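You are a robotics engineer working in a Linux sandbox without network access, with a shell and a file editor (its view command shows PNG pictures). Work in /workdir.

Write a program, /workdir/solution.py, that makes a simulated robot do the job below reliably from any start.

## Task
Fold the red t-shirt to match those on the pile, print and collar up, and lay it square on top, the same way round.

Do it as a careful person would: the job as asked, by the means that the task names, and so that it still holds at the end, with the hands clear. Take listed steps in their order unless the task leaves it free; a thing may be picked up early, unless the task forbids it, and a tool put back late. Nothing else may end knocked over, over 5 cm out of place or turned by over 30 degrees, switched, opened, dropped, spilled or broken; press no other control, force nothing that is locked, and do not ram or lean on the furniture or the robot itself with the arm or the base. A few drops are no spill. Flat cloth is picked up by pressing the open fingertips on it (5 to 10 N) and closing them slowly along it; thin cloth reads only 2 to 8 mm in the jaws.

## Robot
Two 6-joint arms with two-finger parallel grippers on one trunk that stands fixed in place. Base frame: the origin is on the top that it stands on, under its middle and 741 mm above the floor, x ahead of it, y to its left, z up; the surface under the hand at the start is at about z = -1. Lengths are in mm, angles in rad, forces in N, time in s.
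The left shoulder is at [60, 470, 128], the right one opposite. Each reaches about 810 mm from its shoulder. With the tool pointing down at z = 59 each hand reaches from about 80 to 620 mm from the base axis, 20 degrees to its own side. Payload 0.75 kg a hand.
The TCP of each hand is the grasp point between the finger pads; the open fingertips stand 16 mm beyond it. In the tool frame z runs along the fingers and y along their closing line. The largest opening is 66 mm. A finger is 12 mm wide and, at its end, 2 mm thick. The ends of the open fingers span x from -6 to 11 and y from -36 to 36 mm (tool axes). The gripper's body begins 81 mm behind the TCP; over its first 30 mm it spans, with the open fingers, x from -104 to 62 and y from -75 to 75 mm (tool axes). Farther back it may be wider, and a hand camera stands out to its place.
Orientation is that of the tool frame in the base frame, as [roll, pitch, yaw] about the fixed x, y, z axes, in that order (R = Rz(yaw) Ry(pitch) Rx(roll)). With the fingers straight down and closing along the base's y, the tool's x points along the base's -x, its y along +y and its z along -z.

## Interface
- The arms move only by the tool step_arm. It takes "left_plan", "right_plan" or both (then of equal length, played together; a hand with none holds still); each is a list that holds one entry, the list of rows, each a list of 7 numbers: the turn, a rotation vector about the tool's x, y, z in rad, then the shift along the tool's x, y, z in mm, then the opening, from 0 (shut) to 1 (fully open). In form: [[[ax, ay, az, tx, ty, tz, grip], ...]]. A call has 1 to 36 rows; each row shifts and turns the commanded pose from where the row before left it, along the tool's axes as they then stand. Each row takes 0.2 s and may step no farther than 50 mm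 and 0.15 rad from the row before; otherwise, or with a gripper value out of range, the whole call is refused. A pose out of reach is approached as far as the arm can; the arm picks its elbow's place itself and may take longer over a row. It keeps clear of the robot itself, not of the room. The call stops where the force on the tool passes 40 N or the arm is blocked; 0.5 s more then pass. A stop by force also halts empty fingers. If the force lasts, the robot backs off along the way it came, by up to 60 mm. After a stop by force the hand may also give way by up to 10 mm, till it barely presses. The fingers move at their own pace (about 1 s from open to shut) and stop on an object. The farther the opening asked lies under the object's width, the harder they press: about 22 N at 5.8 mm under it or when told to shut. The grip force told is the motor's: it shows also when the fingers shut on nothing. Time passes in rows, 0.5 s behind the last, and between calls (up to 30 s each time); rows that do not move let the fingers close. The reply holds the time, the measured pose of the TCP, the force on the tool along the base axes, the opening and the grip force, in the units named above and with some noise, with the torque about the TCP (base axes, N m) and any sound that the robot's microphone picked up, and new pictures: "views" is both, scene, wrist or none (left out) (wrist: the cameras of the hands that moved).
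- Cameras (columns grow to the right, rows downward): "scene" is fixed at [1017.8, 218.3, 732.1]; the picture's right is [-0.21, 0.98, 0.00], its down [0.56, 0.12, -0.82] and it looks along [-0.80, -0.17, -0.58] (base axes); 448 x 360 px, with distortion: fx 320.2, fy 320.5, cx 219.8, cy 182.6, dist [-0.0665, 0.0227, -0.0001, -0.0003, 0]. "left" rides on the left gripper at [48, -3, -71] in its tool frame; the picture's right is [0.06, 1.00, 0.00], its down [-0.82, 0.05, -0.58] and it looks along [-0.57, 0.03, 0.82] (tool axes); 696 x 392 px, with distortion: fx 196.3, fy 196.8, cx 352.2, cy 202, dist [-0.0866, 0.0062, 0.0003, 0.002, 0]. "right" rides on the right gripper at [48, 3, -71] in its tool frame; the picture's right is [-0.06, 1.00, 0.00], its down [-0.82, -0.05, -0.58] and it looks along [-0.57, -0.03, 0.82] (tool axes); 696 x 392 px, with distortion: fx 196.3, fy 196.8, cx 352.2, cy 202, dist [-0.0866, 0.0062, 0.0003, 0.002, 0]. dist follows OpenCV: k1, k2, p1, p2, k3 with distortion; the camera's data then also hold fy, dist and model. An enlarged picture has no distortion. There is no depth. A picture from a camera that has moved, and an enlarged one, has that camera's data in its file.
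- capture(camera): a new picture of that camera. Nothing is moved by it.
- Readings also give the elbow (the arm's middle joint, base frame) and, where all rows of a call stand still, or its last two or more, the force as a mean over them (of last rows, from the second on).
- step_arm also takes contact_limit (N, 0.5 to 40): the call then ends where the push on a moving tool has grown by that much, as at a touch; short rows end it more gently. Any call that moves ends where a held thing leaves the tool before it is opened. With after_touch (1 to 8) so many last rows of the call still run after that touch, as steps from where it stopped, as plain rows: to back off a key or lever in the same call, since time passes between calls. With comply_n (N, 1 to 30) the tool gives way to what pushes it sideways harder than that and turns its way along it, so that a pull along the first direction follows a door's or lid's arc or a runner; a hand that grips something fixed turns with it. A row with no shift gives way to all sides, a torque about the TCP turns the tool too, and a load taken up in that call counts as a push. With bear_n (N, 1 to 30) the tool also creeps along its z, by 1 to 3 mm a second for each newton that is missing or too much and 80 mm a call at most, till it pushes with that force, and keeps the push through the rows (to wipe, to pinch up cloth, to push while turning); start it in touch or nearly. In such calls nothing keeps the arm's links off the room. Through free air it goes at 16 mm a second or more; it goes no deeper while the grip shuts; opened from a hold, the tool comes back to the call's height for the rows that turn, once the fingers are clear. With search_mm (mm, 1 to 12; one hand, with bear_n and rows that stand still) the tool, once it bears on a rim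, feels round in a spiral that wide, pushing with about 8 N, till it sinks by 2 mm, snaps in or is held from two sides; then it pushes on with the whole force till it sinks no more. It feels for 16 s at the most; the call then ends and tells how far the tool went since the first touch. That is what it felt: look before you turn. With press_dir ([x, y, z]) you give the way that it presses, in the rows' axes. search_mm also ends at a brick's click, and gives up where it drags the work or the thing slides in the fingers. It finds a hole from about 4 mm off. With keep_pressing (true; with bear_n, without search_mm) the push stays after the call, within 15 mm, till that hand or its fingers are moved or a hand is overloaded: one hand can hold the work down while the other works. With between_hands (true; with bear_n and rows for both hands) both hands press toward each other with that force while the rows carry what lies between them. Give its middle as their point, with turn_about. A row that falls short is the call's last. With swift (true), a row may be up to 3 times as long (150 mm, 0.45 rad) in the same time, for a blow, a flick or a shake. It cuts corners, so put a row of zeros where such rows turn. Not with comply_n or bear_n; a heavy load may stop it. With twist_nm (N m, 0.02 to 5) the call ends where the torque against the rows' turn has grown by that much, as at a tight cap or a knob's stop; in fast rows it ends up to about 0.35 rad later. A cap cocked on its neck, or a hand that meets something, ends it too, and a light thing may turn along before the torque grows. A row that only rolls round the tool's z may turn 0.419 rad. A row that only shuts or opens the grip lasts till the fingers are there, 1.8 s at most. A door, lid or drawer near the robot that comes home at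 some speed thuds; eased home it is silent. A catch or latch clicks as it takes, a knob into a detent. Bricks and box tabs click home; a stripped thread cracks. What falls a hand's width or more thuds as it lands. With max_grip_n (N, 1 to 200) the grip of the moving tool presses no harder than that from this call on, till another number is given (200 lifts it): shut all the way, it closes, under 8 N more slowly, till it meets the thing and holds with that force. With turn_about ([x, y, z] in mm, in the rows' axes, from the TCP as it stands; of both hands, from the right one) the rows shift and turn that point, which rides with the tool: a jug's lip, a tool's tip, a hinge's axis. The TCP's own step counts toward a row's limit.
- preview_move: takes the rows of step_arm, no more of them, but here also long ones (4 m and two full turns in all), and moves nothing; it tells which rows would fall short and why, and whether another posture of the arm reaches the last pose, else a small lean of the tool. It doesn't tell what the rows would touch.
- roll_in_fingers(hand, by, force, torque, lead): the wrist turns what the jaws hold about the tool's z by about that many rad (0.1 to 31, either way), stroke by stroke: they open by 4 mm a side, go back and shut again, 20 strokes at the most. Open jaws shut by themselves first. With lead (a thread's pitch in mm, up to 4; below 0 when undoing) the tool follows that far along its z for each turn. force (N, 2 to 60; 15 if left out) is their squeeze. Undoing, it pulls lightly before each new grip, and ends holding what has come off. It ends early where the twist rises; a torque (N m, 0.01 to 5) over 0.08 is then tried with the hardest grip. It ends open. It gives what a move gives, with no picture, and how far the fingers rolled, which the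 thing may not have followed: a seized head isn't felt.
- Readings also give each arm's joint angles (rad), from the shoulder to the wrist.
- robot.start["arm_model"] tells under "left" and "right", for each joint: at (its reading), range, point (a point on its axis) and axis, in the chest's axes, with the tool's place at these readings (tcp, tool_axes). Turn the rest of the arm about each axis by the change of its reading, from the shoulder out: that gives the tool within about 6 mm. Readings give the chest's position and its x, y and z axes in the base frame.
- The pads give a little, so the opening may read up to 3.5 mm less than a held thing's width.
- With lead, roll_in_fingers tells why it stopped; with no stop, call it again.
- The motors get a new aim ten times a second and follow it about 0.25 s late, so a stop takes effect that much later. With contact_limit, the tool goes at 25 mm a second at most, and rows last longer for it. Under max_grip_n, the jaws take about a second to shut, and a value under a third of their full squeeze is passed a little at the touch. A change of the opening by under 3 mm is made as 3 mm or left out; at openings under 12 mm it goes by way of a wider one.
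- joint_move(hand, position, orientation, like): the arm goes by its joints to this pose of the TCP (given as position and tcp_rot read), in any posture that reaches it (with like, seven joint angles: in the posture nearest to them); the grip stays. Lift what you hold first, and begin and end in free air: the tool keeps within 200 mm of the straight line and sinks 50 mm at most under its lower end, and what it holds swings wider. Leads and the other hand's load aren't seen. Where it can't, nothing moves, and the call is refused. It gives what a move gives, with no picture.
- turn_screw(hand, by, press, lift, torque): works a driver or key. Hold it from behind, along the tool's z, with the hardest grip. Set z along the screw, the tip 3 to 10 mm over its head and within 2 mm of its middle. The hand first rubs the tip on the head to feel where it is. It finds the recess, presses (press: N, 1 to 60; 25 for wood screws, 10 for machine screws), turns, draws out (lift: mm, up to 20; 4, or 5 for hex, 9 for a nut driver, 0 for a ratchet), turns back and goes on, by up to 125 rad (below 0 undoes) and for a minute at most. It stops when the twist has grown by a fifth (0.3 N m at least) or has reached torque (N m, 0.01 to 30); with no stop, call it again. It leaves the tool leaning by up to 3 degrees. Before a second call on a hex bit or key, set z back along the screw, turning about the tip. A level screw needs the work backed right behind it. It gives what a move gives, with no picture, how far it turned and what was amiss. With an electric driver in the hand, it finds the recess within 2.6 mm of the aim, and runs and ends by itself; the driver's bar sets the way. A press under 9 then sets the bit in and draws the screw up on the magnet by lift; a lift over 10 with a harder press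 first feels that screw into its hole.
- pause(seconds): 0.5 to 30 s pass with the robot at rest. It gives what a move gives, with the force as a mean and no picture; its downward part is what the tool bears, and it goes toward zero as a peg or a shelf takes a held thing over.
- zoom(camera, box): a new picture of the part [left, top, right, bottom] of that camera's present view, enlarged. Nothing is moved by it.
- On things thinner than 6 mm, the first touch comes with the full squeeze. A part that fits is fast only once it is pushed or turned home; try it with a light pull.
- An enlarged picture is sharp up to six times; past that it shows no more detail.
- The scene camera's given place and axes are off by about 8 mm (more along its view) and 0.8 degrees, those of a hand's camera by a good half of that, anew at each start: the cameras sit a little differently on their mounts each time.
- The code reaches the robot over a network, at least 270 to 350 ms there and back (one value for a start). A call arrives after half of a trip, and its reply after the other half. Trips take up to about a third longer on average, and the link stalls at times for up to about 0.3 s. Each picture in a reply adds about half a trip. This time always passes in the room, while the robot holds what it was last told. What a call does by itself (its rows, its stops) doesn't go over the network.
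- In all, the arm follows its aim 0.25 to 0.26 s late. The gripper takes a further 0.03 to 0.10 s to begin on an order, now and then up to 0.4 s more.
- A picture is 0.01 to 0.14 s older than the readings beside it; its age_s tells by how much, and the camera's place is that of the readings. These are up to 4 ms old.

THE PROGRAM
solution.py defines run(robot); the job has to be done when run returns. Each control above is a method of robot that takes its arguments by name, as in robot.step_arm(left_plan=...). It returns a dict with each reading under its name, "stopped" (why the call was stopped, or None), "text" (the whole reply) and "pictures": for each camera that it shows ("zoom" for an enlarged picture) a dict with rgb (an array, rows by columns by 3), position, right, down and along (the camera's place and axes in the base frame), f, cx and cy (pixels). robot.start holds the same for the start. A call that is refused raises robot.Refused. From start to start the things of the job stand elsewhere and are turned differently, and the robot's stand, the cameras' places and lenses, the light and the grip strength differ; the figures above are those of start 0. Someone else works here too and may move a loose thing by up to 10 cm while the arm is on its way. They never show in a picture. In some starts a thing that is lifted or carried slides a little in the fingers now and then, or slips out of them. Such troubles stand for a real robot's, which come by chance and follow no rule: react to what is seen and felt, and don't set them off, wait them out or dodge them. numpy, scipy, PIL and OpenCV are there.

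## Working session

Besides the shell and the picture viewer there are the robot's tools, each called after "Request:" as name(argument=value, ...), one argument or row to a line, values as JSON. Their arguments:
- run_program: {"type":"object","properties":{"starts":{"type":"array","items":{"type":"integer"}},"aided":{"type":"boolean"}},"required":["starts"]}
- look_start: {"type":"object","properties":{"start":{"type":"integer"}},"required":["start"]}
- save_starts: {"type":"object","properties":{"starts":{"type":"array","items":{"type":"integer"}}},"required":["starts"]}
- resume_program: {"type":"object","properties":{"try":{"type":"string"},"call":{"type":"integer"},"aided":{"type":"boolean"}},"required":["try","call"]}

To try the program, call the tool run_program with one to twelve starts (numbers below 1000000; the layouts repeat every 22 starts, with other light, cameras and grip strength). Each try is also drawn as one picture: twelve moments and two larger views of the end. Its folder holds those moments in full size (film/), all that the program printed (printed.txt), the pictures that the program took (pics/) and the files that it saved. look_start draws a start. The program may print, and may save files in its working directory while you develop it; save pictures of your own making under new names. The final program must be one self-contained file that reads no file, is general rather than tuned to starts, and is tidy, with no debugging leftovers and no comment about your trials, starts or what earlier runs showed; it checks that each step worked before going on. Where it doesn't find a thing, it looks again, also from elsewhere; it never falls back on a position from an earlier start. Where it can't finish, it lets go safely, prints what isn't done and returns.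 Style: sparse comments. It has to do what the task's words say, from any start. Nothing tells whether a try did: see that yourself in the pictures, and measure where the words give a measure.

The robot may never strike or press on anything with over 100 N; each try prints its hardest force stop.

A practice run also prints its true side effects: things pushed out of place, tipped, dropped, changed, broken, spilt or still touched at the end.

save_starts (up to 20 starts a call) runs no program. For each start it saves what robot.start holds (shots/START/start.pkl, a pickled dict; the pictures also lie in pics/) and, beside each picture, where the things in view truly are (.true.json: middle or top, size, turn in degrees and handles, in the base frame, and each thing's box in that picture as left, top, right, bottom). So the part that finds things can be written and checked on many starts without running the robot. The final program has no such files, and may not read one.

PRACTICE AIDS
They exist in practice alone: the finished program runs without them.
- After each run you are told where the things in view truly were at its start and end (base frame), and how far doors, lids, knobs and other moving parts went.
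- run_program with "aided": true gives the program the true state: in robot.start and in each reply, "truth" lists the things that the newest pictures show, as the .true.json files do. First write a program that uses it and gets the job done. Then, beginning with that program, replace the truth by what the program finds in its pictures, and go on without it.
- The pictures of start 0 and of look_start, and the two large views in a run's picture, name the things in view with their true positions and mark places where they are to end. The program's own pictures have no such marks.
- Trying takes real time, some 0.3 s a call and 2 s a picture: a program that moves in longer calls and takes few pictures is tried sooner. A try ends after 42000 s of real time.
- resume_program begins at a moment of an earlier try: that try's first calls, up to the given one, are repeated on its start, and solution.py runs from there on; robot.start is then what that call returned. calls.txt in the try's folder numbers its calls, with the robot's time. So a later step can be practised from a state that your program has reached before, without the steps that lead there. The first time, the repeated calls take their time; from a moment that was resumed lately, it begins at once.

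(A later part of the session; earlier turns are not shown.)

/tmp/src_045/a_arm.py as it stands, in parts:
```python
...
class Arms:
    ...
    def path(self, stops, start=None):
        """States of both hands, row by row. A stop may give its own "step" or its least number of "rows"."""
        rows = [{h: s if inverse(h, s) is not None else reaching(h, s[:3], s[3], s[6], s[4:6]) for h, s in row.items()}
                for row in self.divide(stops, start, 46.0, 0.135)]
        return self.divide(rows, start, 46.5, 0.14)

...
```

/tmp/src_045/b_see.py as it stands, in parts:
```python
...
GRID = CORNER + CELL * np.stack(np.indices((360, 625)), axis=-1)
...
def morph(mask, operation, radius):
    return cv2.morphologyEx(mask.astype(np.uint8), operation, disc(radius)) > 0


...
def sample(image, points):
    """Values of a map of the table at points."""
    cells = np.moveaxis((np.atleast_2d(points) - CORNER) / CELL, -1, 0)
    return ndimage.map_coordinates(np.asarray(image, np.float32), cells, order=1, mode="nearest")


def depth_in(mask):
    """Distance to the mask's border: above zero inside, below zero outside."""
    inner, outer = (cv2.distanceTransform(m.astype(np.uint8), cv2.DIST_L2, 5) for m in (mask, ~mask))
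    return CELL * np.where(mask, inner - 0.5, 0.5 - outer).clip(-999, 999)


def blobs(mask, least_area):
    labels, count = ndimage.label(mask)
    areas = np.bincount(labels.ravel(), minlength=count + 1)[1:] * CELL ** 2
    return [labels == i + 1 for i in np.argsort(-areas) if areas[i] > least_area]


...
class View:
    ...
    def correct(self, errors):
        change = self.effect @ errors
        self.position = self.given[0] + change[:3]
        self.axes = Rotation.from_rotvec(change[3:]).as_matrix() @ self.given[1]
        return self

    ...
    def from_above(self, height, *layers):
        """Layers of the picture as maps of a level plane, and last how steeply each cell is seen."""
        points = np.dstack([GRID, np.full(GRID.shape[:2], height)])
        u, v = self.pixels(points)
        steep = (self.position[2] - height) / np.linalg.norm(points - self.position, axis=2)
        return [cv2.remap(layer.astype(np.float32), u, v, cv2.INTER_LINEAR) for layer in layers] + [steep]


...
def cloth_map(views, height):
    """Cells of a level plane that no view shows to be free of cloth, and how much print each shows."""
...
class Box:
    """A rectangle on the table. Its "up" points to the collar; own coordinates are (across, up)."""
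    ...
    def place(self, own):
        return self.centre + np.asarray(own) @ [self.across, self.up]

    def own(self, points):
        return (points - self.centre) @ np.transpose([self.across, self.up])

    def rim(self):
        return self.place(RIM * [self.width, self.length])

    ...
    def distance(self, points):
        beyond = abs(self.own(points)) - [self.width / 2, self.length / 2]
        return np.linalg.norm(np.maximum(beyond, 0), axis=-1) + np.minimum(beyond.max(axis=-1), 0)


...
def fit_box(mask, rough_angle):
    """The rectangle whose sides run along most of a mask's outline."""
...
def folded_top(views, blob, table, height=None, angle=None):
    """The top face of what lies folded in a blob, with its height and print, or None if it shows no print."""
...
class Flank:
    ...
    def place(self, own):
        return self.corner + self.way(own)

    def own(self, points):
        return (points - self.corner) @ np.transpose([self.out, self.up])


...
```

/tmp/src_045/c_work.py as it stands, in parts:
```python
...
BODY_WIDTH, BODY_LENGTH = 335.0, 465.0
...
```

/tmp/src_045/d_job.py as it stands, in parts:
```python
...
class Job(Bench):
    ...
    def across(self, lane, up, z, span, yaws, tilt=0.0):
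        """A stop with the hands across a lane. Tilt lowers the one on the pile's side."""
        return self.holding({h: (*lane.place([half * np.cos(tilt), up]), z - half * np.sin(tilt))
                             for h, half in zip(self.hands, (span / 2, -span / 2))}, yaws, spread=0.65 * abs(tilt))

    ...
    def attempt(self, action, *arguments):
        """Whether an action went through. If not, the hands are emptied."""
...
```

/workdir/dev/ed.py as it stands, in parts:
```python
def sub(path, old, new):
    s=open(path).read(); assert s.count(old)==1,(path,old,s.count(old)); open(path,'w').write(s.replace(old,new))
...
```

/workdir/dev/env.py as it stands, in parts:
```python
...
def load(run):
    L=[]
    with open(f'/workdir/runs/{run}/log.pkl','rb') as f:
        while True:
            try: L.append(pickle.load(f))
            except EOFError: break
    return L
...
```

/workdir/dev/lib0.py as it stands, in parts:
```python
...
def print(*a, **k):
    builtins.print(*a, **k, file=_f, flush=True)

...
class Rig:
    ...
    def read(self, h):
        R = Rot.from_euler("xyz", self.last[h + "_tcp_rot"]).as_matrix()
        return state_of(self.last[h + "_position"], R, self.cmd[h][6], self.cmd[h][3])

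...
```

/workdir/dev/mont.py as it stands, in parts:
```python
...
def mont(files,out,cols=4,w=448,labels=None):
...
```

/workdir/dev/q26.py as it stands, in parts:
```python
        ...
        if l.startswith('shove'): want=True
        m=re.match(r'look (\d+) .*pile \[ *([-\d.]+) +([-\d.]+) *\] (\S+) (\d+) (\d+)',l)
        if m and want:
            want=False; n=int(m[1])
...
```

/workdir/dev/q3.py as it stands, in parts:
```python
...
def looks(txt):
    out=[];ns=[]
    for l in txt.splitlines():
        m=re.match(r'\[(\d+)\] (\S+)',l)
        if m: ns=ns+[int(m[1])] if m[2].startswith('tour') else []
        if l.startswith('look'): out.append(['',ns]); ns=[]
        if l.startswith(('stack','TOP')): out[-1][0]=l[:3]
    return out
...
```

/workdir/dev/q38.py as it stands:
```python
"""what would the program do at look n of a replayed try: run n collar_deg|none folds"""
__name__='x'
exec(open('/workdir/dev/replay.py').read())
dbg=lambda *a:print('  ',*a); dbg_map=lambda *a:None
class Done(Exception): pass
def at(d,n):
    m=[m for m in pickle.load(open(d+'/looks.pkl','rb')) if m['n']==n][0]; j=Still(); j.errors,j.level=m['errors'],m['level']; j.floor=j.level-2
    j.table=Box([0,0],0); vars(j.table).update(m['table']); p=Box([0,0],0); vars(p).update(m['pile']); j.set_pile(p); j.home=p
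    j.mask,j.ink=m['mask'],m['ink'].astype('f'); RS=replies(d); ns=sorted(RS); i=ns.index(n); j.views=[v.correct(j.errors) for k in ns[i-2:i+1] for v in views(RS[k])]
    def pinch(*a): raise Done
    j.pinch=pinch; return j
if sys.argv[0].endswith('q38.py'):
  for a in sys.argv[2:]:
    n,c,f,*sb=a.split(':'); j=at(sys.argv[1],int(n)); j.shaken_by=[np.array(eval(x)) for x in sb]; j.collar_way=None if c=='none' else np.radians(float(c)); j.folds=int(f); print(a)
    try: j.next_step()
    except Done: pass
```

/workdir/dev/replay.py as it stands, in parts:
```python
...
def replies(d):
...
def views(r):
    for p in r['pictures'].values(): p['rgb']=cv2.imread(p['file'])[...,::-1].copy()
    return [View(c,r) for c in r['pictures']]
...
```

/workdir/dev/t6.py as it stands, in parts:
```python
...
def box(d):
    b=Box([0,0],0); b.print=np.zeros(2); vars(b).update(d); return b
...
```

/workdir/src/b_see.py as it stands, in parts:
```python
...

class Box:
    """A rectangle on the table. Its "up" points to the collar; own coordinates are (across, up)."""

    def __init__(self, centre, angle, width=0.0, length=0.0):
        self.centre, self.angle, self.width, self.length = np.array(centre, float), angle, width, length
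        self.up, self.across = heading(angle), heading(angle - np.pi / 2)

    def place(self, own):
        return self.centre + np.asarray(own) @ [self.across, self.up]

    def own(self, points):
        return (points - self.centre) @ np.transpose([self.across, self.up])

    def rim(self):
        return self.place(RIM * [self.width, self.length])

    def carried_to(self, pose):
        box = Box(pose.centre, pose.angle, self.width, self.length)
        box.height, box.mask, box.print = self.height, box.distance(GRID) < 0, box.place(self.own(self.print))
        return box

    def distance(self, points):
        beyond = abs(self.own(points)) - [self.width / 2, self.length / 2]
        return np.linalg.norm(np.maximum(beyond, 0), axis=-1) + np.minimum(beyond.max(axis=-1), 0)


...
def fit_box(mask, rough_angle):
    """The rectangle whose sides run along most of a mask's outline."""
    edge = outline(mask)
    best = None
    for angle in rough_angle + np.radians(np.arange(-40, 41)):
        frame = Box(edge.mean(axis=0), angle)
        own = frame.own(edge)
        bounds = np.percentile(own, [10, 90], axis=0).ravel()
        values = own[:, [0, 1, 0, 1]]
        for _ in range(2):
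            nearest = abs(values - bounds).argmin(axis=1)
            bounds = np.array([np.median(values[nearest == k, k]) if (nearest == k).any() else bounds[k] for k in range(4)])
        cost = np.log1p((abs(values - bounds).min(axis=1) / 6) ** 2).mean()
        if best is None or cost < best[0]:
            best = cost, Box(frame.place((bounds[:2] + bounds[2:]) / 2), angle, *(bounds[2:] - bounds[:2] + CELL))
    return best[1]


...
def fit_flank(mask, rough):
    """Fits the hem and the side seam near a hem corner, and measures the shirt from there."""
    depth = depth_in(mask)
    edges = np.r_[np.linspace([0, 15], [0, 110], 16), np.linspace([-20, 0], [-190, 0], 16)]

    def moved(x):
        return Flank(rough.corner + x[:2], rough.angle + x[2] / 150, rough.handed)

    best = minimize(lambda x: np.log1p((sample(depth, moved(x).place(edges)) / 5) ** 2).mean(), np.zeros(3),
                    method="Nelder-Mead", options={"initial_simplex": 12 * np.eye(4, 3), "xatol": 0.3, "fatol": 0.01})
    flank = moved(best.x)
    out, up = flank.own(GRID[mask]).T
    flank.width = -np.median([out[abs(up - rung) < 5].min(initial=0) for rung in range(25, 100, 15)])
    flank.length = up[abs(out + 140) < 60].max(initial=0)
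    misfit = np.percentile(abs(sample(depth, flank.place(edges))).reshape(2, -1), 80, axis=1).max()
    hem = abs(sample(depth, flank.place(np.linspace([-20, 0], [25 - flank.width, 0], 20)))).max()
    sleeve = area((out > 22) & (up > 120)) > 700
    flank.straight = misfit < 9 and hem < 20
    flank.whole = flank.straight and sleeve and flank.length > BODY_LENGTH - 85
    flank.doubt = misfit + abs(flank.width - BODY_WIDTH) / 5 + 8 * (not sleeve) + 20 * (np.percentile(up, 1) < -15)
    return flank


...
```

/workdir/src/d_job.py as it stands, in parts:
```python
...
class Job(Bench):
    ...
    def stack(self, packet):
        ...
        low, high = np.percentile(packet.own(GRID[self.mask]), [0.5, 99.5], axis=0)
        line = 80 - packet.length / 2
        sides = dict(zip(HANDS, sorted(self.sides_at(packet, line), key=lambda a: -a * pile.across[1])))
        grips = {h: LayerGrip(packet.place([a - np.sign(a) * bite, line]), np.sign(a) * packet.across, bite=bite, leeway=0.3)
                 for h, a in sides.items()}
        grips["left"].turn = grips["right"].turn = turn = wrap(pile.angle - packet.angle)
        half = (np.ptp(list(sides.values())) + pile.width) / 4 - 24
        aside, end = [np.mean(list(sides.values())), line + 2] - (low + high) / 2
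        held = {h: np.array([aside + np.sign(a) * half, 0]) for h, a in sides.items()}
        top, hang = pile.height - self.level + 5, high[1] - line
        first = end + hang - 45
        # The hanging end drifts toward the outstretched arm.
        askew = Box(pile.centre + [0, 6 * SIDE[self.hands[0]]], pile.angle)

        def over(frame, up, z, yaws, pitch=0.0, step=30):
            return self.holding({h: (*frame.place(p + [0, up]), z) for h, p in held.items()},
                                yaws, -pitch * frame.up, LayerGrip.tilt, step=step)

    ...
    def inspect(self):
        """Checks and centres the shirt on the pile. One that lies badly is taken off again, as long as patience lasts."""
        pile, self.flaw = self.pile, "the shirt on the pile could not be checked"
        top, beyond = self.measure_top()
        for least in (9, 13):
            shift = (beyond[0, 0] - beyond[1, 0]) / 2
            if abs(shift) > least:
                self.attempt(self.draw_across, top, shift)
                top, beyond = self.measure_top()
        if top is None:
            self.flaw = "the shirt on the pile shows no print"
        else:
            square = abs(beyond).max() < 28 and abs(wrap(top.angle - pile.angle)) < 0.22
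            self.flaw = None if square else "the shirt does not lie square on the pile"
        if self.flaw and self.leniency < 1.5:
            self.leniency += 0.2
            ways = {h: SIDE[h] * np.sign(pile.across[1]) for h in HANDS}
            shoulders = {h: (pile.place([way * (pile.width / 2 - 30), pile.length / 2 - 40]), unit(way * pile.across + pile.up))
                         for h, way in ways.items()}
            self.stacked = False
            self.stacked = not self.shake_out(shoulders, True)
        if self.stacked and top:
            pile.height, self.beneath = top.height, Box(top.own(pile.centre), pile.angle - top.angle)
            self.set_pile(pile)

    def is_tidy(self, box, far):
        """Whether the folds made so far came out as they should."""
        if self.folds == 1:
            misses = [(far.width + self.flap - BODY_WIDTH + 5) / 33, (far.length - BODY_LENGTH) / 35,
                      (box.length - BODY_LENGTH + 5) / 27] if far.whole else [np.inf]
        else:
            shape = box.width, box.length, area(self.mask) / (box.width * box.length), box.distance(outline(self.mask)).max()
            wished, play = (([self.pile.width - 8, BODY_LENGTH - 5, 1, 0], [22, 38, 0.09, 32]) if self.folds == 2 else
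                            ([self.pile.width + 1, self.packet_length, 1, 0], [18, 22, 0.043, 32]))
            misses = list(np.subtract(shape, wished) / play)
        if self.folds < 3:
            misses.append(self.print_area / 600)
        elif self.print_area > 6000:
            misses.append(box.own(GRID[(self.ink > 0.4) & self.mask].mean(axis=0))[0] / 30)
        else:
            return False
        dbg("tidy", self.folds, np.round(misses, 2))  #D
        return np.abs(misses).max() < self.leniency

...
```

```bash
cd /workdir && cat dev/q46.py && cat dev/q48.py && cat dev/env.py && cat dev/ed.py && for s in 2255 2256 2257 2258 2259 2260 2261 2262 2263 2264 2265 2275; do echo $s; grep -B2 -A3 TOP runs/045_start$s/verbose.txt | cut -c1-150; done
```

```text
"""features of first folds, strips and packets in replayed tries"""
exec(open('/workdir/dev/q38.py').read())
import re
def rough(views,mask,h):
    inner=depth_in(mask)>14; out=[]
    for v in views:
        grey,ok,steep=v.from_above(h,v.grey,v.clear&v.cloth&~morph(v.ink,cv2.MORPH_DILATE,6))
        ok=morph(ok>.99,cv2.MORPH_ERODE,8)&inner&(steep>.6)
        if ok.sum()>.5*inner.sum():
            g=cv2.GaussianBlur(grey,(0,0),1.2)[ok]; out.append(np.mean(abs(g-np.median(g))))
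    return np.median(out) if out else -1
for d in sys.argv[1:]:
    ms=pickle.load(open(d+'/looks.pkl','rb')); T=re.findall(r'^TOP (.*)',open(d+'/verbose.txt').read(),re.M); s=d[-4:]+' '
    side=np.sign(ms[0]['pile']['centre'][1]); last=None
    for m in ms[1:]:
        a=area(m['mask']); ink=area((m['ink']>.4)&m['mask'])
        if 105000<a<140000 and ink<600:
            b=fit_box(m['mask'],side*1.72)
            if 215<b.width<310 and b.length>410:
                j=at(d,m['n']); s+=f"F{m['n']}:{b.length:.0f},{1000*rough(j.views,j.mask,j.level+8):.0f} "
        elif 38000<a<58000 and ink>5000 and (last is None or m['n']>last+20):
            last=m['n']; j=at(d,m['n']); b=fit_box(j.mask,-side*1.4); t=folded_top(j.views,j.mask,j.level,angle=b.angle)
            s+=f"P{m['n']}: {b.width:.0f}x{b.length:.0f} old {b.own(GRID[(j.ink>.4)&j.mask].mean(0))[0]:.0f} new {b.own(t.print)[0]:.0f} h {t.height-j.level:.0f} "
    if T:
        v=np.array(re.findall(r'-?\d+\.?\d*',T[0]),float); s+=f'| top {v[6]-v[0]:.0f} h {v[5]:.0f}'
    print(s,flush=True)
"""final top view with the true pile: run:start_x,y,deg:end_x,y,deg"""
exec(open('/workdir/dev/q38.py').read().replace("; dbg_map=lambda *a:None",""))
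dbg=lambda *a:None
ims=[];labs=[]
for a in sys.argv[2:]:
    s,t0,t1=a.split(':'); t0,t1=np.array(eval(t0),float),np.array(eval(t1),float); d=f'runs/{sys.argv[1]}_start{s}'
    ms=pickle.load(open(d+'/looks.pkl','rb')); m=ms[-1]; RS=replies(d); ns=sorted(RS); i=ns.index(m['n'])
    V=[v.correct(m['errors']) for k in ns[i-2:i+4] for v in views(RS[k])]; p0=ms[0]['pile']
    true=Box(p0['centre']+t1[:2]-t0[:2],p0['angle']+np.radians(t1[2]-t0[2]),215,244)
    cloth=cloth_map(V,m['level']+6)[0]; top=folded_top(V,cloth&(true.distance(GRID)<80),m['level'],angle=true.angle)
    face=blobs(cloth_map(V,p0['height']+12)[0]&(true.distance(GRID)<80),15000)[0]
    low,high=np.percentile(true.own(GRID[face]),[.1,99.9],axis=0); b=fit_box(face,true.angle)
    print(s,'centre',true.own(b.centre).round(),f'{b.width:.0f}x{b.length:.0f} {np.degrees(wrap(b.angle-true.angle)):.0f}deg','beyond',(np.array([-low,high])-[107.5,122]).T.ravel().round(),'h',top.height-m['level'],flush=True)
    im=cv2.copyMakeBorder(dbg_map('',V,p0['height']+14,[],[true]),200,200,200,200,cv2.BORDER_CONSTANT); r,q=((true.centre-CORNER)/CELL*2).astype(int)+200
    ims.append(im[r-140:r+140,q-140:q+140]); labs.append(s)
mont(ims,'/workdir/pics/a.png',4,380,labs)
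import sys,glob,pickle
sys.path.insert(0,'/workdir/dev')
for f in sorted(glob.glob('/workdir/src/*.py')):
    exec(compile(open(f).read(),f,'exec'))
from mont import mont
def load(run):
    L=[]
    with open(f'/workdir/runs/{run}/log.pkl','rb') as f:
        while True:
            try: L.append(pickle.load(f))
            except EOFError: break
    return L
def rgb(o):
    for p in o.get('pictures',{}).values():
        if 'jpg' in p: p['rgb']=cv2.imdecode(p.pop('jpg'),1)[...,::-1].copy()
    return o
def sub(path, old, new):
    s=open(path).read(); assert s.count(old)==1,(path,old,s.count(old)); open(path,'w').write(s.replace(old,new))
def block(path, first, upto, new):
    s=open(path).read(); a=s.index(first); b=s.index(upto,a+1) if upto else len(s); open(path,'w').write(s[:a]+new+s[b:])
A,B,C,D=['/workdir/src/'+n for n in('a_arm.py','b_see.py','c_work.py','d_job.py')]
2255
look 92 area 50537.5 pile [315. 264.] 175 205 225
look 113 area 0.0 pile [315. 264.] 175 205 225
TOP [-19.  13.] 220 221 3 64 [ 2. 60.] [ 27.  -8. -11.  15.]
look 126 area 0.0 pile [315. 264.] 175 205 225
TOP [-8. 11.] 224 220 3 66 [18. 59.] [ 20.   3. -12.  12.]
look 135 area 0.0 pile [321. 459.] 178 205 225
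2256
look 114 area 49118.75 pile [330. 241.] 174 203 221
look 132 area 0.0 pile [330. 241.] 174 203 221
TOP [-2. -8.] 226 218 -1 62 [12. 31.] [15. 13.  7. -8.]
look 141 area 0.0 pile [347. 150.] 177 203 221
2257
look 106 area 49712.5 pile [ 311. -256.] -4 202 226
look 120 area 0.0 pile [ 311. -256.] -4 202 226
TOP [ 7. -8.] 208 228 -1 60 [-3. 32.] [-2. 12. 10. -2.]
look 129 area 0.0 pile [ 188. -218.] -29 202 226
2258
look 192 area 45043.75 pile [268. 253.] 153 207 223
look 209 area 0.0 pile [268. 253.] 153 207 223
TOP [-9.  2.] 223 224 -1 60 [ 7. 43.] [17. -1. -2. 12.]
look 218 area 0.0 pile [235. 188.] 153 207 223
2259
look 248 area 45000.0 pile [383. 222.] 179 205 225
look 264 area 0.0 pile [383. 222.] 179 205 225
TOP [-5.  2.] 216 217 0 68 [ 0. 32.] [10.  1. -6.  2.]
look 273 area 0.0 pile [387. 462.] 175 205 225
2260
look 92 area 48406.25 pile [332. 249.] 156 205 224
look 109 area 0.0 pile [332. 249.] 156 205 224
TOP [-5. -3.] 212 227 4 66 [-4. 33.] [14.  3.  5.  3.]
look 118 area 0.0 pile [350. 290.] 151 205 224
2261
look 183 area 46418.75 pile [308. 270.] 157 204 223
look 199 area 0.0 pile [308. 270.] 157 204 223
TOP [-1. -1.] 202 217 1 72 [12. 34.] [ 2. -1. -2. -1.]
look 208 area 0.0 pile [331. 319.] 150 204 223
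2262
look 92 area 49081.25 pile [309. 221.] -167 204 227
look 109 area 0.0 pile [309. 221.] -167 204 227
TOP [-3.  1.] 230 236 -3 60 [12. 51.] [15. 19.  5.  7.]
look 118 area 0.0 pile [293. 281.] -165 204 227
2263
look 102 area 50256.25 pile [270. 225.] -171 202 225
look 123 area 0.0 pile [270. 225.] -171 202 225
TOP [-17.  -6.] 227 236 -1 58 [-10.  31.] [33. -1. 12.  1.]
look 136 area 0.0 pile [270. 225.] -171 202 225
TOP [ 4. -6.] 233 238 2 56 [16. 29.] [13. 20. 14.  2.]
look 145 area 0.0 pile [288. 173.] -157 202 225
2264
look 93 area 46393.75 pile [275. 225.] 167 205 220
look 110 area 0.0 pile [275. 225.] 167 205 220
TOP [ 2. -6.] 211 217 1 66 [ 6. 40.] [3. 6. 4. 2.]
look 119 area 0.0 pile [288. 296.] 163 205 220
2265
look 92 area 53575.0 pile [332. 257.] -190 206 223
look 110 area 0.0 pile [332. 257.] -190 206 223
TOP [-14. -13.] 225 229 -2 60 [-1. 25.] [26.  2. 17. -4.]
look 123 area 0.0 pile [332. 257.] -190 206 223
TOP [ -6. -11.] 227 229 0 60 [13. 25.] [18.  7. 17. -3.]
look 132 area 0.0 pile [323. 362.] -168 206 223
2275
look 99 area 51443.75 pile [ 212. -263.] -15 209 227
look 117 area 0.0 pile [ 212. -263.] -15 209 227
TOP [ 7. -5.] 227 228 0 68 [ 1. 33.] [ 9. 16.  9. -4.]
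```

```bash
cd /workdir && cat dev/q38.py && cat > dev/q50.py <<'EOF'
"""how far the hull at the pile's height falls short of the stale pile"""
exec(open('/workdir/dev/q38.py').read())
import re
for d in sys.argv[1:]:
    ms=pickle.load(open(d+'/looks.pkl','rb')); txt=open(d+'/verbose.txt').read()
    RS=replies(d); ns=sorted(RS); h=ms[0]['pile']['height']
    for n,T in re.findall(r'look (\d+) .*\nTOP (.*)',txt):
        k=[m['n'] for m in ms].index(int(n)); m=ms[k]; i=ns.index(m['n'])
        V=[v.correct(m['errors']) for k in ns[i-2:i+4] for v in views(RS[k])]; p=m['pile']
        pile=Box(p['centre'],p['angle'],p['width'],p['length']); s=f'{d[-4:]} {n} '
        for z in (-6,-16):
            hull=blobs(cloth_map(V,h+z)[0]&(pile.distance(GRID)<80),15000)[0]; depth=depth_in(hull)
            pose=lambda x:Box(pile.place(x[:2]),pile.angle+x[2]/150,pile.width,pile.length)
            x=minimize(lambda x:(sample(depth,pose(x).rim()).clip(None,0)**2).mean()+0.01*x@x,np.zeros(3),method='Nelder-Mead',options={'initial_simplex':12*np.eye(4,3)}).x
            b=fit_box(hull,pile.angle); c=pile.own(b.centre); e=(np.array([b.width-pile.width,b.length-pile.length]))/2
            s+=f'| sides {np.array([e-c,e+c]).T.ravel().round()} fit {x.round()} '
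        print(s,T[-20:],flush=True)
EOF
(python3 dev/q50.py runs/045_start225[5-9] runs/045_start2260 > /tmp/o1 2>&1 &  python3 dev/q50.py runs/045_start226[1-5] runs/045_start2275 > /tmp/o2 2>&1; wait); cat /tmp/o1 /tmp/o2
```

```text
"""what would the program do at look n of a replayed try: run n collar_deg|none folds"""
__name__='x'
exec(open('/workdir/dev/replay.py').read())
dbg=lambda *a:print('  ',*a); dbg_map=lambda *a:None
class Done(Exception): pass
def at(d,n):
    m=[m for m in pickle.load(open(d+'/looks.pkl','rb')) if m['n']==n][0]; j=Still(); j.errors,j.level=m['errors'],m['level']; j.floor=j.level-2
    j.table=Box([0,0],0); vars(j.table).update(m['table']); p=Box([0,0],0); vars(p).update(m['pile']); j.set_pile(p); j.home=p
    j.mask,j.ink=m['mask'],m['ink'].astype('f'); RS=replies(d); ns=sorted(RS); i=ns.index(n); j.views=[v.correct(j.errors) for k in ns[i-2:i+1] for v in views(RS[k])]
    def pinch(*a): raise Done
    j.pinch=pinch; return j
if sys.argv[0].endswith('q38.py'):
  for a in sys.argv[2:]:
    n,c,f,*sb=a.split(':'); j=at(sys.argv[1],int(n)); j.shaken_by=[np.array(eval(x)) for x in sb]; j.collar_way=None if c=='none' else np.radians(float(c)); j.folds=int(f); print(a)
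    try: j.next_step()
    except Done: pass
2255 113 | sides [32. -1.  3. 20.] fit [-5. 14. 11.] | sides [32.  0.  5. 19.] fit [-8. 12. -6.]   27.  -8. -11.  15.]
2255 126 | sides [25.  7.  5. 17.] fit [-1. 10.  8.] | sides [25.  8.  7. 18.] fit [ 3. 10. 11.]   20.   3. -12.  12.]
2256 132 | sides [18.  8.  8.  2.] fit [-1.  1. 11.] | sides [20.  6.  4.  4.] fit [-1.  2. -7.]  .] [15. 13.  7. -8.]
2257 120 | sides [ 2. 19. 11.  8.] fit [13.  7.  4.] | sides [ 4. 21.  9. 11.] fit [13. 12.  5.]  .] [-2. 12. 10. -2.]
2258 209 | sides [18.  3. -0.  9.] fit [ 2.  6. -4.] | sides [18.  4. -3.  9.] fit [ 4.  5. -8.]  .] [17. -1. -2. 12.]
2259 264 | sides [15.  5.  8.  5.] fit [3. 0. 8.] | sides [16.  7.  8.  6.] fit [-0.  3. -8.]  .] [10.  1. -6.  2.]
2260 109 | sides [10.  4.  5. 13.] fit [1. 8. 4.] | sides [ 9.  5.  1. 13.] fit [-1.  8.  5.]  .] [14.  3.  5.  3.]
2261 199 | sides [ 4.  5.  5. 15.] fit [4. 4. 4.] | sides [ 4.  6.  1. 16.] fit [ 5.  5. -3.]  .] [ 2. -1. -2. -1.]
2262 109 | sides [21. 15.  4. 15.] fit [ 8.  6. -3.] | sides [22. 19.  3. 16.] fit [10.  7. -6.]  .] [15. 19.  5.  7.]
2263 123 | sides [33.  3.  8.  6.] fit [-13.   0.   8.] | sides [32.  5.  3.  7.] fit [-9.  2. 13.]  .] [33. -1. 12.  1.]
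2263 136 | sides [13. 24.  7.  6.] fit [9. 1. 7.] | sides [14. 26.  3.  7.] fit [ 7.  6. -1.]  .] [13. 20. 14.  2.]
2264 110 | sides [ 8.  5. 11. 14.] fit [ 4.  5. -2.] | sides [10.  4.  8. 14.] fit [ 3.  7. -6.]  . 40.] [3. 6. 4. 2.]
2265 110 | sides [26. -0. 17.  6.] fit [-3. -2. -6.] | sides [27.  2. 11.  7.] fit [-2.  0. -8.]  .] [26.  2. 17. -4.]
2265 123 | sides [19. 11. 16.  5.] fit [-1. -4. -7.] | sides [20. 13. 10.  5.] fit [-1. -2. -8.]  .] [18.  7. 17. -3.]
2275 117 | sides [ 6. 26.  6. 14.] fit [9. 3. 0.] | sides [ 6. 35.  6. 13.] fit [10.  5. -7.]  .] [ 9. 16.  9. -4.]
```

```bash
cd /workdir && cat dev/mont.py | head -20; ls runs/045_start2265/film; python3 - <<'EOF'
import sys,cv2
sys.path.insert(0,'dev')
from mont import mont
d='runs/045_start2265/pics/'
ims=[];labs=[]
for n in ('092_right','110_right','123_right','095_left','113_left','126_left'):
    im=cv2.imread(d+n+'.png'); ims.append(im); labs.append(n)
mont(ims,'pics/a.png',3,640,labs)
EOF
```

```text
import sys,cv2,numpy as np,glob,os
def mont(files,out,cols=4,w=448,labels=None):
    ims=[]
    for i,f in enumerate(files):
        m=cv2.imread(f) if isinstance(f,str) else f
        m=cv2.resize(m,(w,int(m.shape[0]*w/m.shape[1])),interpolation=cv2.INTER_AREA if m.shape[1]>w else cv2.INTER_CUBIC)
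        t=labels[i] if labels else ((f.split('/')[-3][4:]+' '+os.path.basename(f)[:-4]) if isinstance(f,str) else '')
        cv2.putText(m,t,(3,14),0,0.45,(0,0,0),3);cv2.putText(m,t,(3,14),0,0.45,(0,255,255),1)
        ims.append(m)
    rows=[]
    for i in range(0,len(ims),cols):
        r=ims[i:i+cols]; h=max(m.shape[0] for m in r)
        r=[np.pad(m,((0,h-m.shape[0]),(0,0),(0,0))) for m in r]+[np.zeros((h,w,3),np.uint8)]*(cols-len(r))
        rows.append(np.hstack(r))
    cv2.imwrite(out,np.vstack(rows))
if __name__=='__main__':
    mont(sys.argv[4:],sys.argv[1],int(sys.argv[2]),int(sys.argv[3]))
00_0s.png
01_30s.png
02_70s.png
03_95s.png
04_130s.png
05_162s.png
06_209s.png
07_251s.png
08_290s.png
09_338s.png
10_382s.png
11_419s.png
```

View /workdir/pics/a.png

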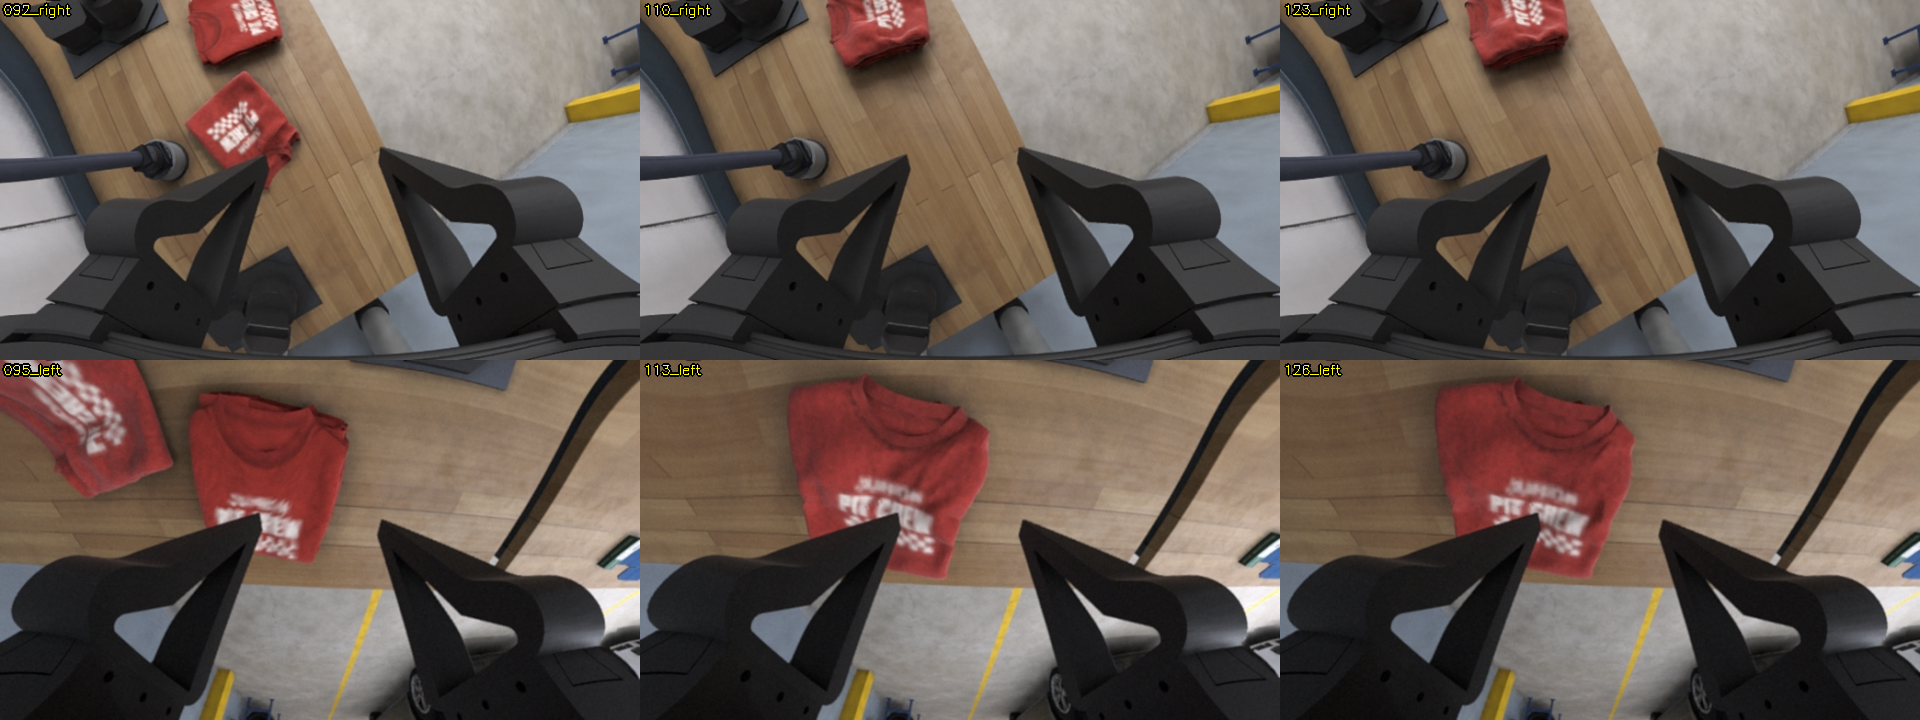

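```bash
cd /workdir && python3 - <<'EOF'
import sys,cv2
sys.path.insert(0,'dev')
from mont import mont
d='runs/045_start2265/pics/'
ims=[];labs=[]
for n in ('092_right','110_right','123_right','132_right'):
    im=cv2.imread(d+n+'.png'); ims.append(im[0:100,170:320]); labs.append(n)
for n in ('095_scene','113_scene','126_scene','135_scene'):
    im=cv2.imread(d+n+'.png'); ims.append(im[190:330,210:400]); labs.append(n)
mont(ims,'pics/a.png',4,480,labs)
EOF
```

```text
(no output)
```

View /workdir/pics/a.png

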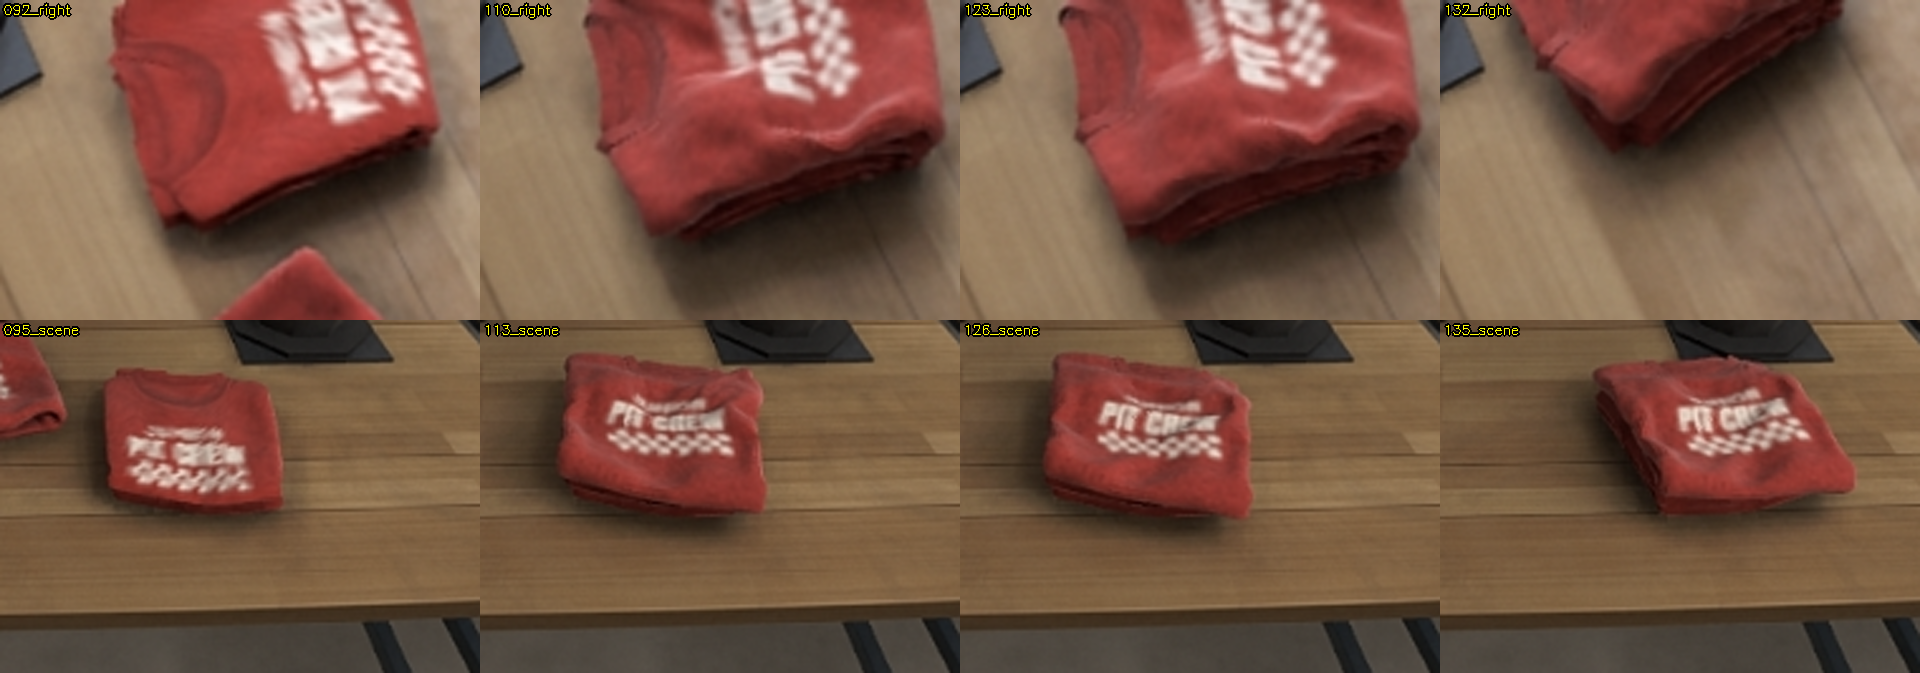

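```bash
cd /workdir && python3 - <<'EOF'
exec(open('dev/ed.py').read())
sub(D,'''        held = {h: np.array([aside + np.sign(a) * half, 0]) for h, a in sides.items()}
''','''        # The side that was folded last spreads a little as it is laid down.
        aside -= 4 * np.sign(packet.across[0])
        held = {h: np.array([aside + np.sign(a) * half, 0]) for h, a in sides.items()}
''')
sub(D,'''        for least in (9, 13):
            shift = (beyond[0, 0] - beyond[1, 0]) / 2
            if abs(shift) > least:
                self.attempt(self.draw_across, top, shift)
''','''        for _ in range(2):
            # The pile, now hidden, may have slid along with the shirt, so a part of the offset is left.
            shift = 0.75 * (beyond[0, 0] - beyond[1, 0]) / 2
            if abs(shift) > 10:
                self.attempt(self.draw_across, top, shift)
''')
sub(D,'''        elif self.print_area > 6000:
            misses.append(box.own(GRID[(self.ink > 0.4) & self.mask].mean(axis=0))[0] / 30)
''','''        elif self.print_area > 6000 and (top := folded_top(self.views, self.mask, self.level, angle=box.angle)):
            misses.append(box.own(top.print)[0] / 29)
''')
sub(D,'''            misses = [(far.width + self.flap - BODY_WIDTH + 5) / 33, (far.length - BODY_LENGTH) / 35,
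                      (box.length - BODY_LENGTH + 5) / 27] if far.whole else [np.inf]
''','''            creased = max(roughness(self.views, self.mask, self.level + 8) - 0.072, 0)
            misses = [(far.width + self.flap - BODY_WIDTH + 5) / 33, (far.length - BODY_LENGTH) / 35,
                      (box.length - BODY_LENGTH + 5) / 27, creased / 0.04] if far.whole else [np.inf]
''')
sub(B,'''class Box:
''','''def roughness(views, mask, height):
    """How unevenly the cloth inside a mask is shaded, as it is by creases."""
    inner, spreads = depth_in(mask) > 14, []
    for v in views:
        grey, plain, steep = v.from_above(height, v.grey, v.clear & v.cloth & ~morph(v.ink, cv2.MORPH_DILATE, 6))
        shades = cv2.GaussianBlur(grey, (0, 0), 1.2)[morph(plain > 0.99, cv2.MORPH_ERODE, 8) & inner & (steep > 0.6)]
        if len(shades) > inner.sum() / 2:
            spreads.append(abs(shades - np.median(shades)).mean())
    return np.median(spreads or [0])


class Box:
''')
EOF
(python3 dev/q46.py runs/045_* > /tmp/o1 2>&1 &  python3 dev/q46.py runs/040_* > /tmp/o2 2>&1; wait); cat /tmp/o1 /tmp/o2; cat dev/all6.sh
```

```text
2255 F62:443,111 P86: 217x240 old 20 new 18 h 26 | top 21 h 64
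2256 F85:459,70 P108: 212x233 old 20 new 17 h 20 | top 14 h 62
2257 F84:458,65 P106: 210x242 old -2 new -7 h 24 | top -10 h 60
2258 F74:441,100 P98: 211x207 old 3 new 3 h 36 F144:442,82 F166:451,102 P186: 209x223 old 19 new 20 h 26 | top 16 h 60
2259 F62:433,100 F86:442,147 P106: 244x242 old 73 new 69 h 30 F222:449,82 P242: 209x218 old 10 new 6 h 34 | top 5 h 68
2260 F62:455,57 P86: 201x243 old 3 new 1 h 26 | top 1 h 66
2261 F62:462,70 P85: 207x227 old 31 new 22 h 28 F113:458,75 F157:444,130 P177: 204x237 old 29 new 21 h 32 | top 13 h 72
2262 F62:453,77 P86: 211x237 old 18 new 16 h 26 | top 15 h 60
2263 F72:455,62 P96: 211x240 old 11 new 9 h 22 | top 7 h 58
2264 F63:445,94 P87: 200x230 old 11 new 6 h 32 | top 4 h 66
2265 F62:460,63 P86: 214x258 old 17 new 14 h 22 | top 13 h 60
2275 F76:458,77 P99: 217x239 old -0 new -5 h 32 | top -6 h 68
2244 F63:461,63 P87: 210x254 old 6 new 4 h 20 | top 0 h 60
2245 F72:462,75 P94: 197x242 old 0 new -0 h 30 | top -7 h 64
2246 F62:454,87 P86: 218x251 old 6 new 7 h 24 P110: 260x227 old -21 new -1 h 66 | top -4 h 66
2247 F62:457,77 P86: 206x239 old 15 new 10 h 28 | top 10 h 64
2248 F80:452,74 P103: 207x245 old 28 new 24 h 26 | top 22 h 62
2249 F73:423,107 F97:456,83 P117: 197x241 old 22 new 18 h 24 | top 6 h 62
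2250 F72:449,90 P96: 221x226 old 2 new -2 h 28 | top -5 h 64
2251 F73:455,61 P97: 201x244 old 6 new 4 h 26 | top -3 h 66
2252 F62:461,61 P86: 218x261 old -1 new 3 h 24 | top -1 h 62
2253 F75:460,54 P99: 204x247 old -3 new -4 h 36 | top -9 h 60
2254 F62:452,79 P86: 208x243 old 10 new 5 h 26 | top 1 h 64
cd /workdir; python3 dev/t6.py 110 111 113 114 116 117 119 121 2>&1 | cut -c1-250 > /tmp/o1 & python3 dev/t6.py 122 123 128 129 14 16 5 61 2>&1 | cut -c1-250 > /tmp/o2; wait; cat /tmp/o1 /tmp/o2
```

```bash
cd /workdir && sed -i 's/self.level + 8) - 0.072, 0)/self.level + 8) - 0.078, 0)/' src/d_job.py && timeout 560 sh dev/all6.sh | tail -40; python3 dev/build.py final && awk 'length>128' solution.py | wc -l && grep -c 'dbg\|VAR' solution.py; python3 -m pyflakes solution.py 2>&1 | head; python3 -c "import ast;ast.parse(open('solution.py').read())"; python3 dev/q38.py runs/045_start2261 85:-80:3 157:98:1 62:98:1 | grep -v plan | cut -c1-160
```

```text
##### 110 [289. 250.] ([202, -60], -25, 3) ([142, -82], -10, 390, 9) ([225, -405], 98, 47, 55) 275 622 shake spread turnUP turnDOWN again side unstrip half unpack stack off [289. 250.] 169 1 0 272.6 9
##### 111 [ 267. -225.] ([202, 38], 25, 1) ([135, 68], 10, 390, 8) ([225, 405], -98, 46, 55) 295 602 push SHAKE-FAILS spread turnUP turnDOWN again side unstrip half unpack stack off push [ 288. -280.] 16 12 12 265.4 11
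##### 113 [394. 347.] ([202, -8], -25, 0) ([142, -45], -15, 390, 8) ([225, -405], 98, 40, 55) 295 602 shake spread turnUP turnDOWN again side unstrip half unpack push stack off push [391. 230.] -205 7 1 301.2 11
##### 114 [318. 112.] ([158, -68], -10, 7) ([142, -52], -15, 330, 5) ([225, -405], 98, 47, 55) 295 602 push shake spread turnUP turnDOWN again side unstrip half unpack stack off push [304. 262.] 180 19 1 295.6 11
##### 116 [192. 261.] ([172, -90], 0, 11) ([142, -75], -15, 330, 5) ([225, -405], 98, 47, 55) 295 602 shake spread turnUP turnDOWN again side unstrip half unpack stack off [192. 261.] -153 38 0 273.6 14
##### 117 [355. 222.] ([195, -45], -25, 2) ([135, -68], -10, 390, 8) ([225, -405], 98, 44, 55) 295 602 push shake spread turnUP turnDOWN again side unstrip half unpack push stack off push push [347. 236.] -188 6 4 313.6 14
##### 119 [ 212. -262.] ([240, 45], 25, 2) ([135, 68], 10, 390, 8) ([225, 405], -98, 47, 55) 295 602 shake spread turnUP turnDOWN again side unstrip half unpack stack OFF-FAILS [ 212. -262.] -15 15 0 246.1 9
##### 121 [322. 454.] ([202, -8], -25, 0) ([142, -45], -15, 390, 8) ([225, -405], 98, 47, 55) 295 602 shake spread turnUP turnDOWN again side unstrip half unpack push stack off push [310. 244.] 174 0 2 301.4 12
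##### 122 [352. 446.] ([202, -8], -25, 0) ([142, -45], -15, 390, 8) ([240, -412], 102, 51, 55) 305 601 shake spread turnUP turnDOWN again side unstrip half unpack push stack off push [298. 259.] 170 1 2 300.1 13
##### 123 [ 199. -198.] ([202, 68], 25, 3) ([142, 82], 10, 390, 9) ([225, 405], -98, 44, 55) 280 617 push shake spread turnUP turnDOWN again side unstrip half unpack stack off push [ 307. -247.] 2 0 2 295.0 11
##### 128 [295. 276.] ([188, -75], -20, 4) ([135, -75], -10, 390, 9) ([225, -405], 98, 47, 55) 295 602 shake spread turnUP turnDOWN again side unstrip half unpack push stack off push [309. 233.] -177 0 10 295.2 11
##### 129 [276. 197.] ([158, -75], -10, 7) ([142, -68], -15, 330, 5) ([225, -405], 98, 46, 55) 285 612 push shake spread turnUP turnDOWN again side unstrip half unpack stack off push [274. 257.] -169 13 1 291.6 11
##### 14 [225. 198.] ([142, -75], -5, 10) ([128, -52], -10, 330, 7) ([232, -412], 102, 52, 55) 305 599 push shake spread turnUP turnDOWN again side unstrip half unpack push stack off push [291. 267.] 160 2 6 308.5 13
##### 16 [351. 289.] ([188, -38], -20, 2) ([135, -68], -10, 390, 8) ([225, -405], 98, 47, 55) 295 602 shake spread turnUP turnDOWN again side unstrip half unpack push stack off push [327. 250.] 160 0 1 295.8 12
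##### 5 [261. 221.] ([158, -75], -15, 8) ([150, -82], -15, 330, 5) ([225, -405], 98, 47, 55) 280 617 push shake spread turnUP turnDOWN again side unstrip half unpack stack off push [303. 237.] -180 0 1 294.2 11
##### 61 [334. 327.] ([172, -15], -15, 3) ([135, -68], -10, 360, 7) ([225, -405], 98, 48, 55) 295 602 shake spread turnUP turnDOWN again side unstrip half unpack push stack off push [309. 257.] 167 2 1 294.0 12
1688 lines
0
0
python3.13: No module named pyflakes
85:-80:3
   box 3 [219. -31.] -76.0 207 227 ink 9393.75 far {'corner': [89.69, 51.2], 'angle': -1.29, 'width': 207.29, 'length': 234.94, 'whole': 0.0}
   tidy 3 [ 0.08 -0.6   0.03  0.71  0.77]
   shove {'left': array([378.93220596, 425.39386619,   3.55426093,   1.12382336,  -0.15128325,  -0.31561587,   1.        ])} 96 0 [301. 262.] 154.0
Traceback (most recent call last):
  File "/workdir/src/a_arm.py", line 276, in run
    self.reply = self.robot.step_arm(**plans, **options | ({"views": "none"} if rows else {}))
                 ^^^^^^^^^^^^^^^^^^^
AttributeError: type object 'R' has no attribute 'step_arm'

During handling of the above exception, another exception occurred:

Traceback (most recent call last):
  File "/workdir/dev/q38.py", line 15, in <module>
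    try: j.next_step()
         ~~~~~~~~~~~^^
  File "/workdir/src/d_job.py", line 613, in next_step
    done = self.fold_on()
  File "/workdir/src/d_job.py", line 592, in fold_on
    self.shove_until(self.awkwardness, 30)
    ~~~~~~~~~~~~~~~~^^^^^^^^^^^^^^^^^^^^^^
  File "/workdir/src/d_job.py", line 484, in shove_until
    if cost(self.pile) < enough or not self.shove(cost, **options):
                                       ~~~~~~~~~~^^^^^^^^^^^^^^^^^
  File "/workdir/src/d_job.py", line 466, in shove
    self.arms.travel({h: self.aside(h) for h in HANDS} | stops[0], views="both")
    ~~~~~~~~~~~~~~~~^^^^^^^^^^^^^^^^^^^^^^^^^^^^^^^^^^^^^^^^^^^^^^^^^^^^^^^^^^^^
  File "/workdir/src/a_arm.py", line 302, in travel
    self.move(*next((r for r in routes if self.is_free(r)), routes[-1]), **options)
    ~~~~~~~~~^^^^^^^^^^^^^^^^^^^^^^^^^^^^^^^^^^^^^^^^^^^^^^^^^^^^^^^^^^^^^^^^^^^^^^
  File "/workdir/src/a_arm.py", line 293, in move
    why = self.run(stops, **options)
  File "/workdir/src/a_arm.py", line 277, in run
    except self.robot.Refused as refusal:
           ^^^^^^^^^^^^^^^^^^
AttributeError: type object 'R' has no attribute 'Refused'
```

```bash
cd /workdir && python3 dev/q38.py runs/045_start2261 157:98:1 62:98:1 2>&1 | grep -v plan | cut -c1-140; rm -rf /tmp/src_046; cp -r src /tmp/src_046; cp solution.py /tmp/final_046.py; diff /tmp/final_045.py solution.py
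```

```text
157:98:1
   box 1 [ 309. -179.] 98.0 271 444 ink 0.0 far {'corner': [470.89, -387.67], 'angle': 1.66, 'width': 264.93, 'length': 452.36, 'whole': 1.0
   tidy 1 [ 0.16 -0.36 -0.6   1.31  0.  ]
   pairs [(-35, [200.0, 45.0], [522.0, -60.0]), (-213, [312.0, 52.0], [522.0, -60.0]), (-246, [200.0, 45.0], [465.0, -142.0])]
   shake_out [172.5 -15. ] -15.0 3 320
62:98:1
   box 1 [ 290. -159.] 98.0 263 461 ink 0.0 far {'corner': [452.66, -364.04], 'angle': 1.74, 'width': 259.31, 'length': 467.89, 'whole': 1.0
   tidy 1 [-0.03  0.08  0.04  0.    0.  ]
   fold_side {'right': array([-32.32218968,  30.06959432]), 'left': array([ 52.27426442, 349.25276306])} {'right': np.float64(-54.9277394245
506a507,517
> def roughness(views, mask, height):
>     """How unevenly the cloth inside a mask is shaded, as it is by creases."""
>     inner, spreads = depth_in(mask) > 14, []
>     for v in views:
>         grey, plain, steep = v.from_above(height, v.grey, v.clear & v.cloth & ~morph(v.ink, cv2.MORPH_DILATE, 6))
>         shades = cv2.GaussianBlur(grey, (0, 0), 1.2)[morph(plain > 0.99, cv2.MORPH_ERODE, 8) & inner & (steep > 0.6)]
>         if len(shades) > inner.sum() / 2:
>             spreads.append(abs(shades - np.median(shades)).mean())
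>     return np.median(spreads or [0])
> 
> 
1400a1412,1413
>         # The side that was folded last spreads a little as it is laid down.
>         aside -= 4 * np.sign(packet.across[0])
1558,1560c1571,1574
<         for least in (9, 13):
<             shift = (beyond[0, 0] - beyond[1, 0]) / 2
<             if abs(shift) > least:
---
>         for _ in range(2):
>             # The pile, now hidden, may have slid along with the shirt, so a part of the offset is left.
>             shift = 0.75 * (beyond[0, 0] - beyond[1, 0]) / 2
>             if abs(shift) > 10:
1581a1596
>             creased = max(roughness(self.views, self.mask, self.level + 8) - 0.078, 0)
1583c1598
<                       (box.length - BODY_LENGTH + 5) / 27] if far.whole else [np.inf]
---
>                       (box.length - BODY_LENGTH + 5) / 27, creased / 0.04] if far.whole else [np.inf]
1591,1592c1606,1607
<         elif self.print_area > 6000:
<             misses.append(box.own(GRID[(self.ink > 0.4) & self.mask].mean(axis=0))[0] / 30)
---
>         elif self.print_area > 6000 and (top := folded_top(self.views, self.mask, self.level, angle=box.angle)):
>             misses.append(box.own(top.print)[0] / 29)
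```

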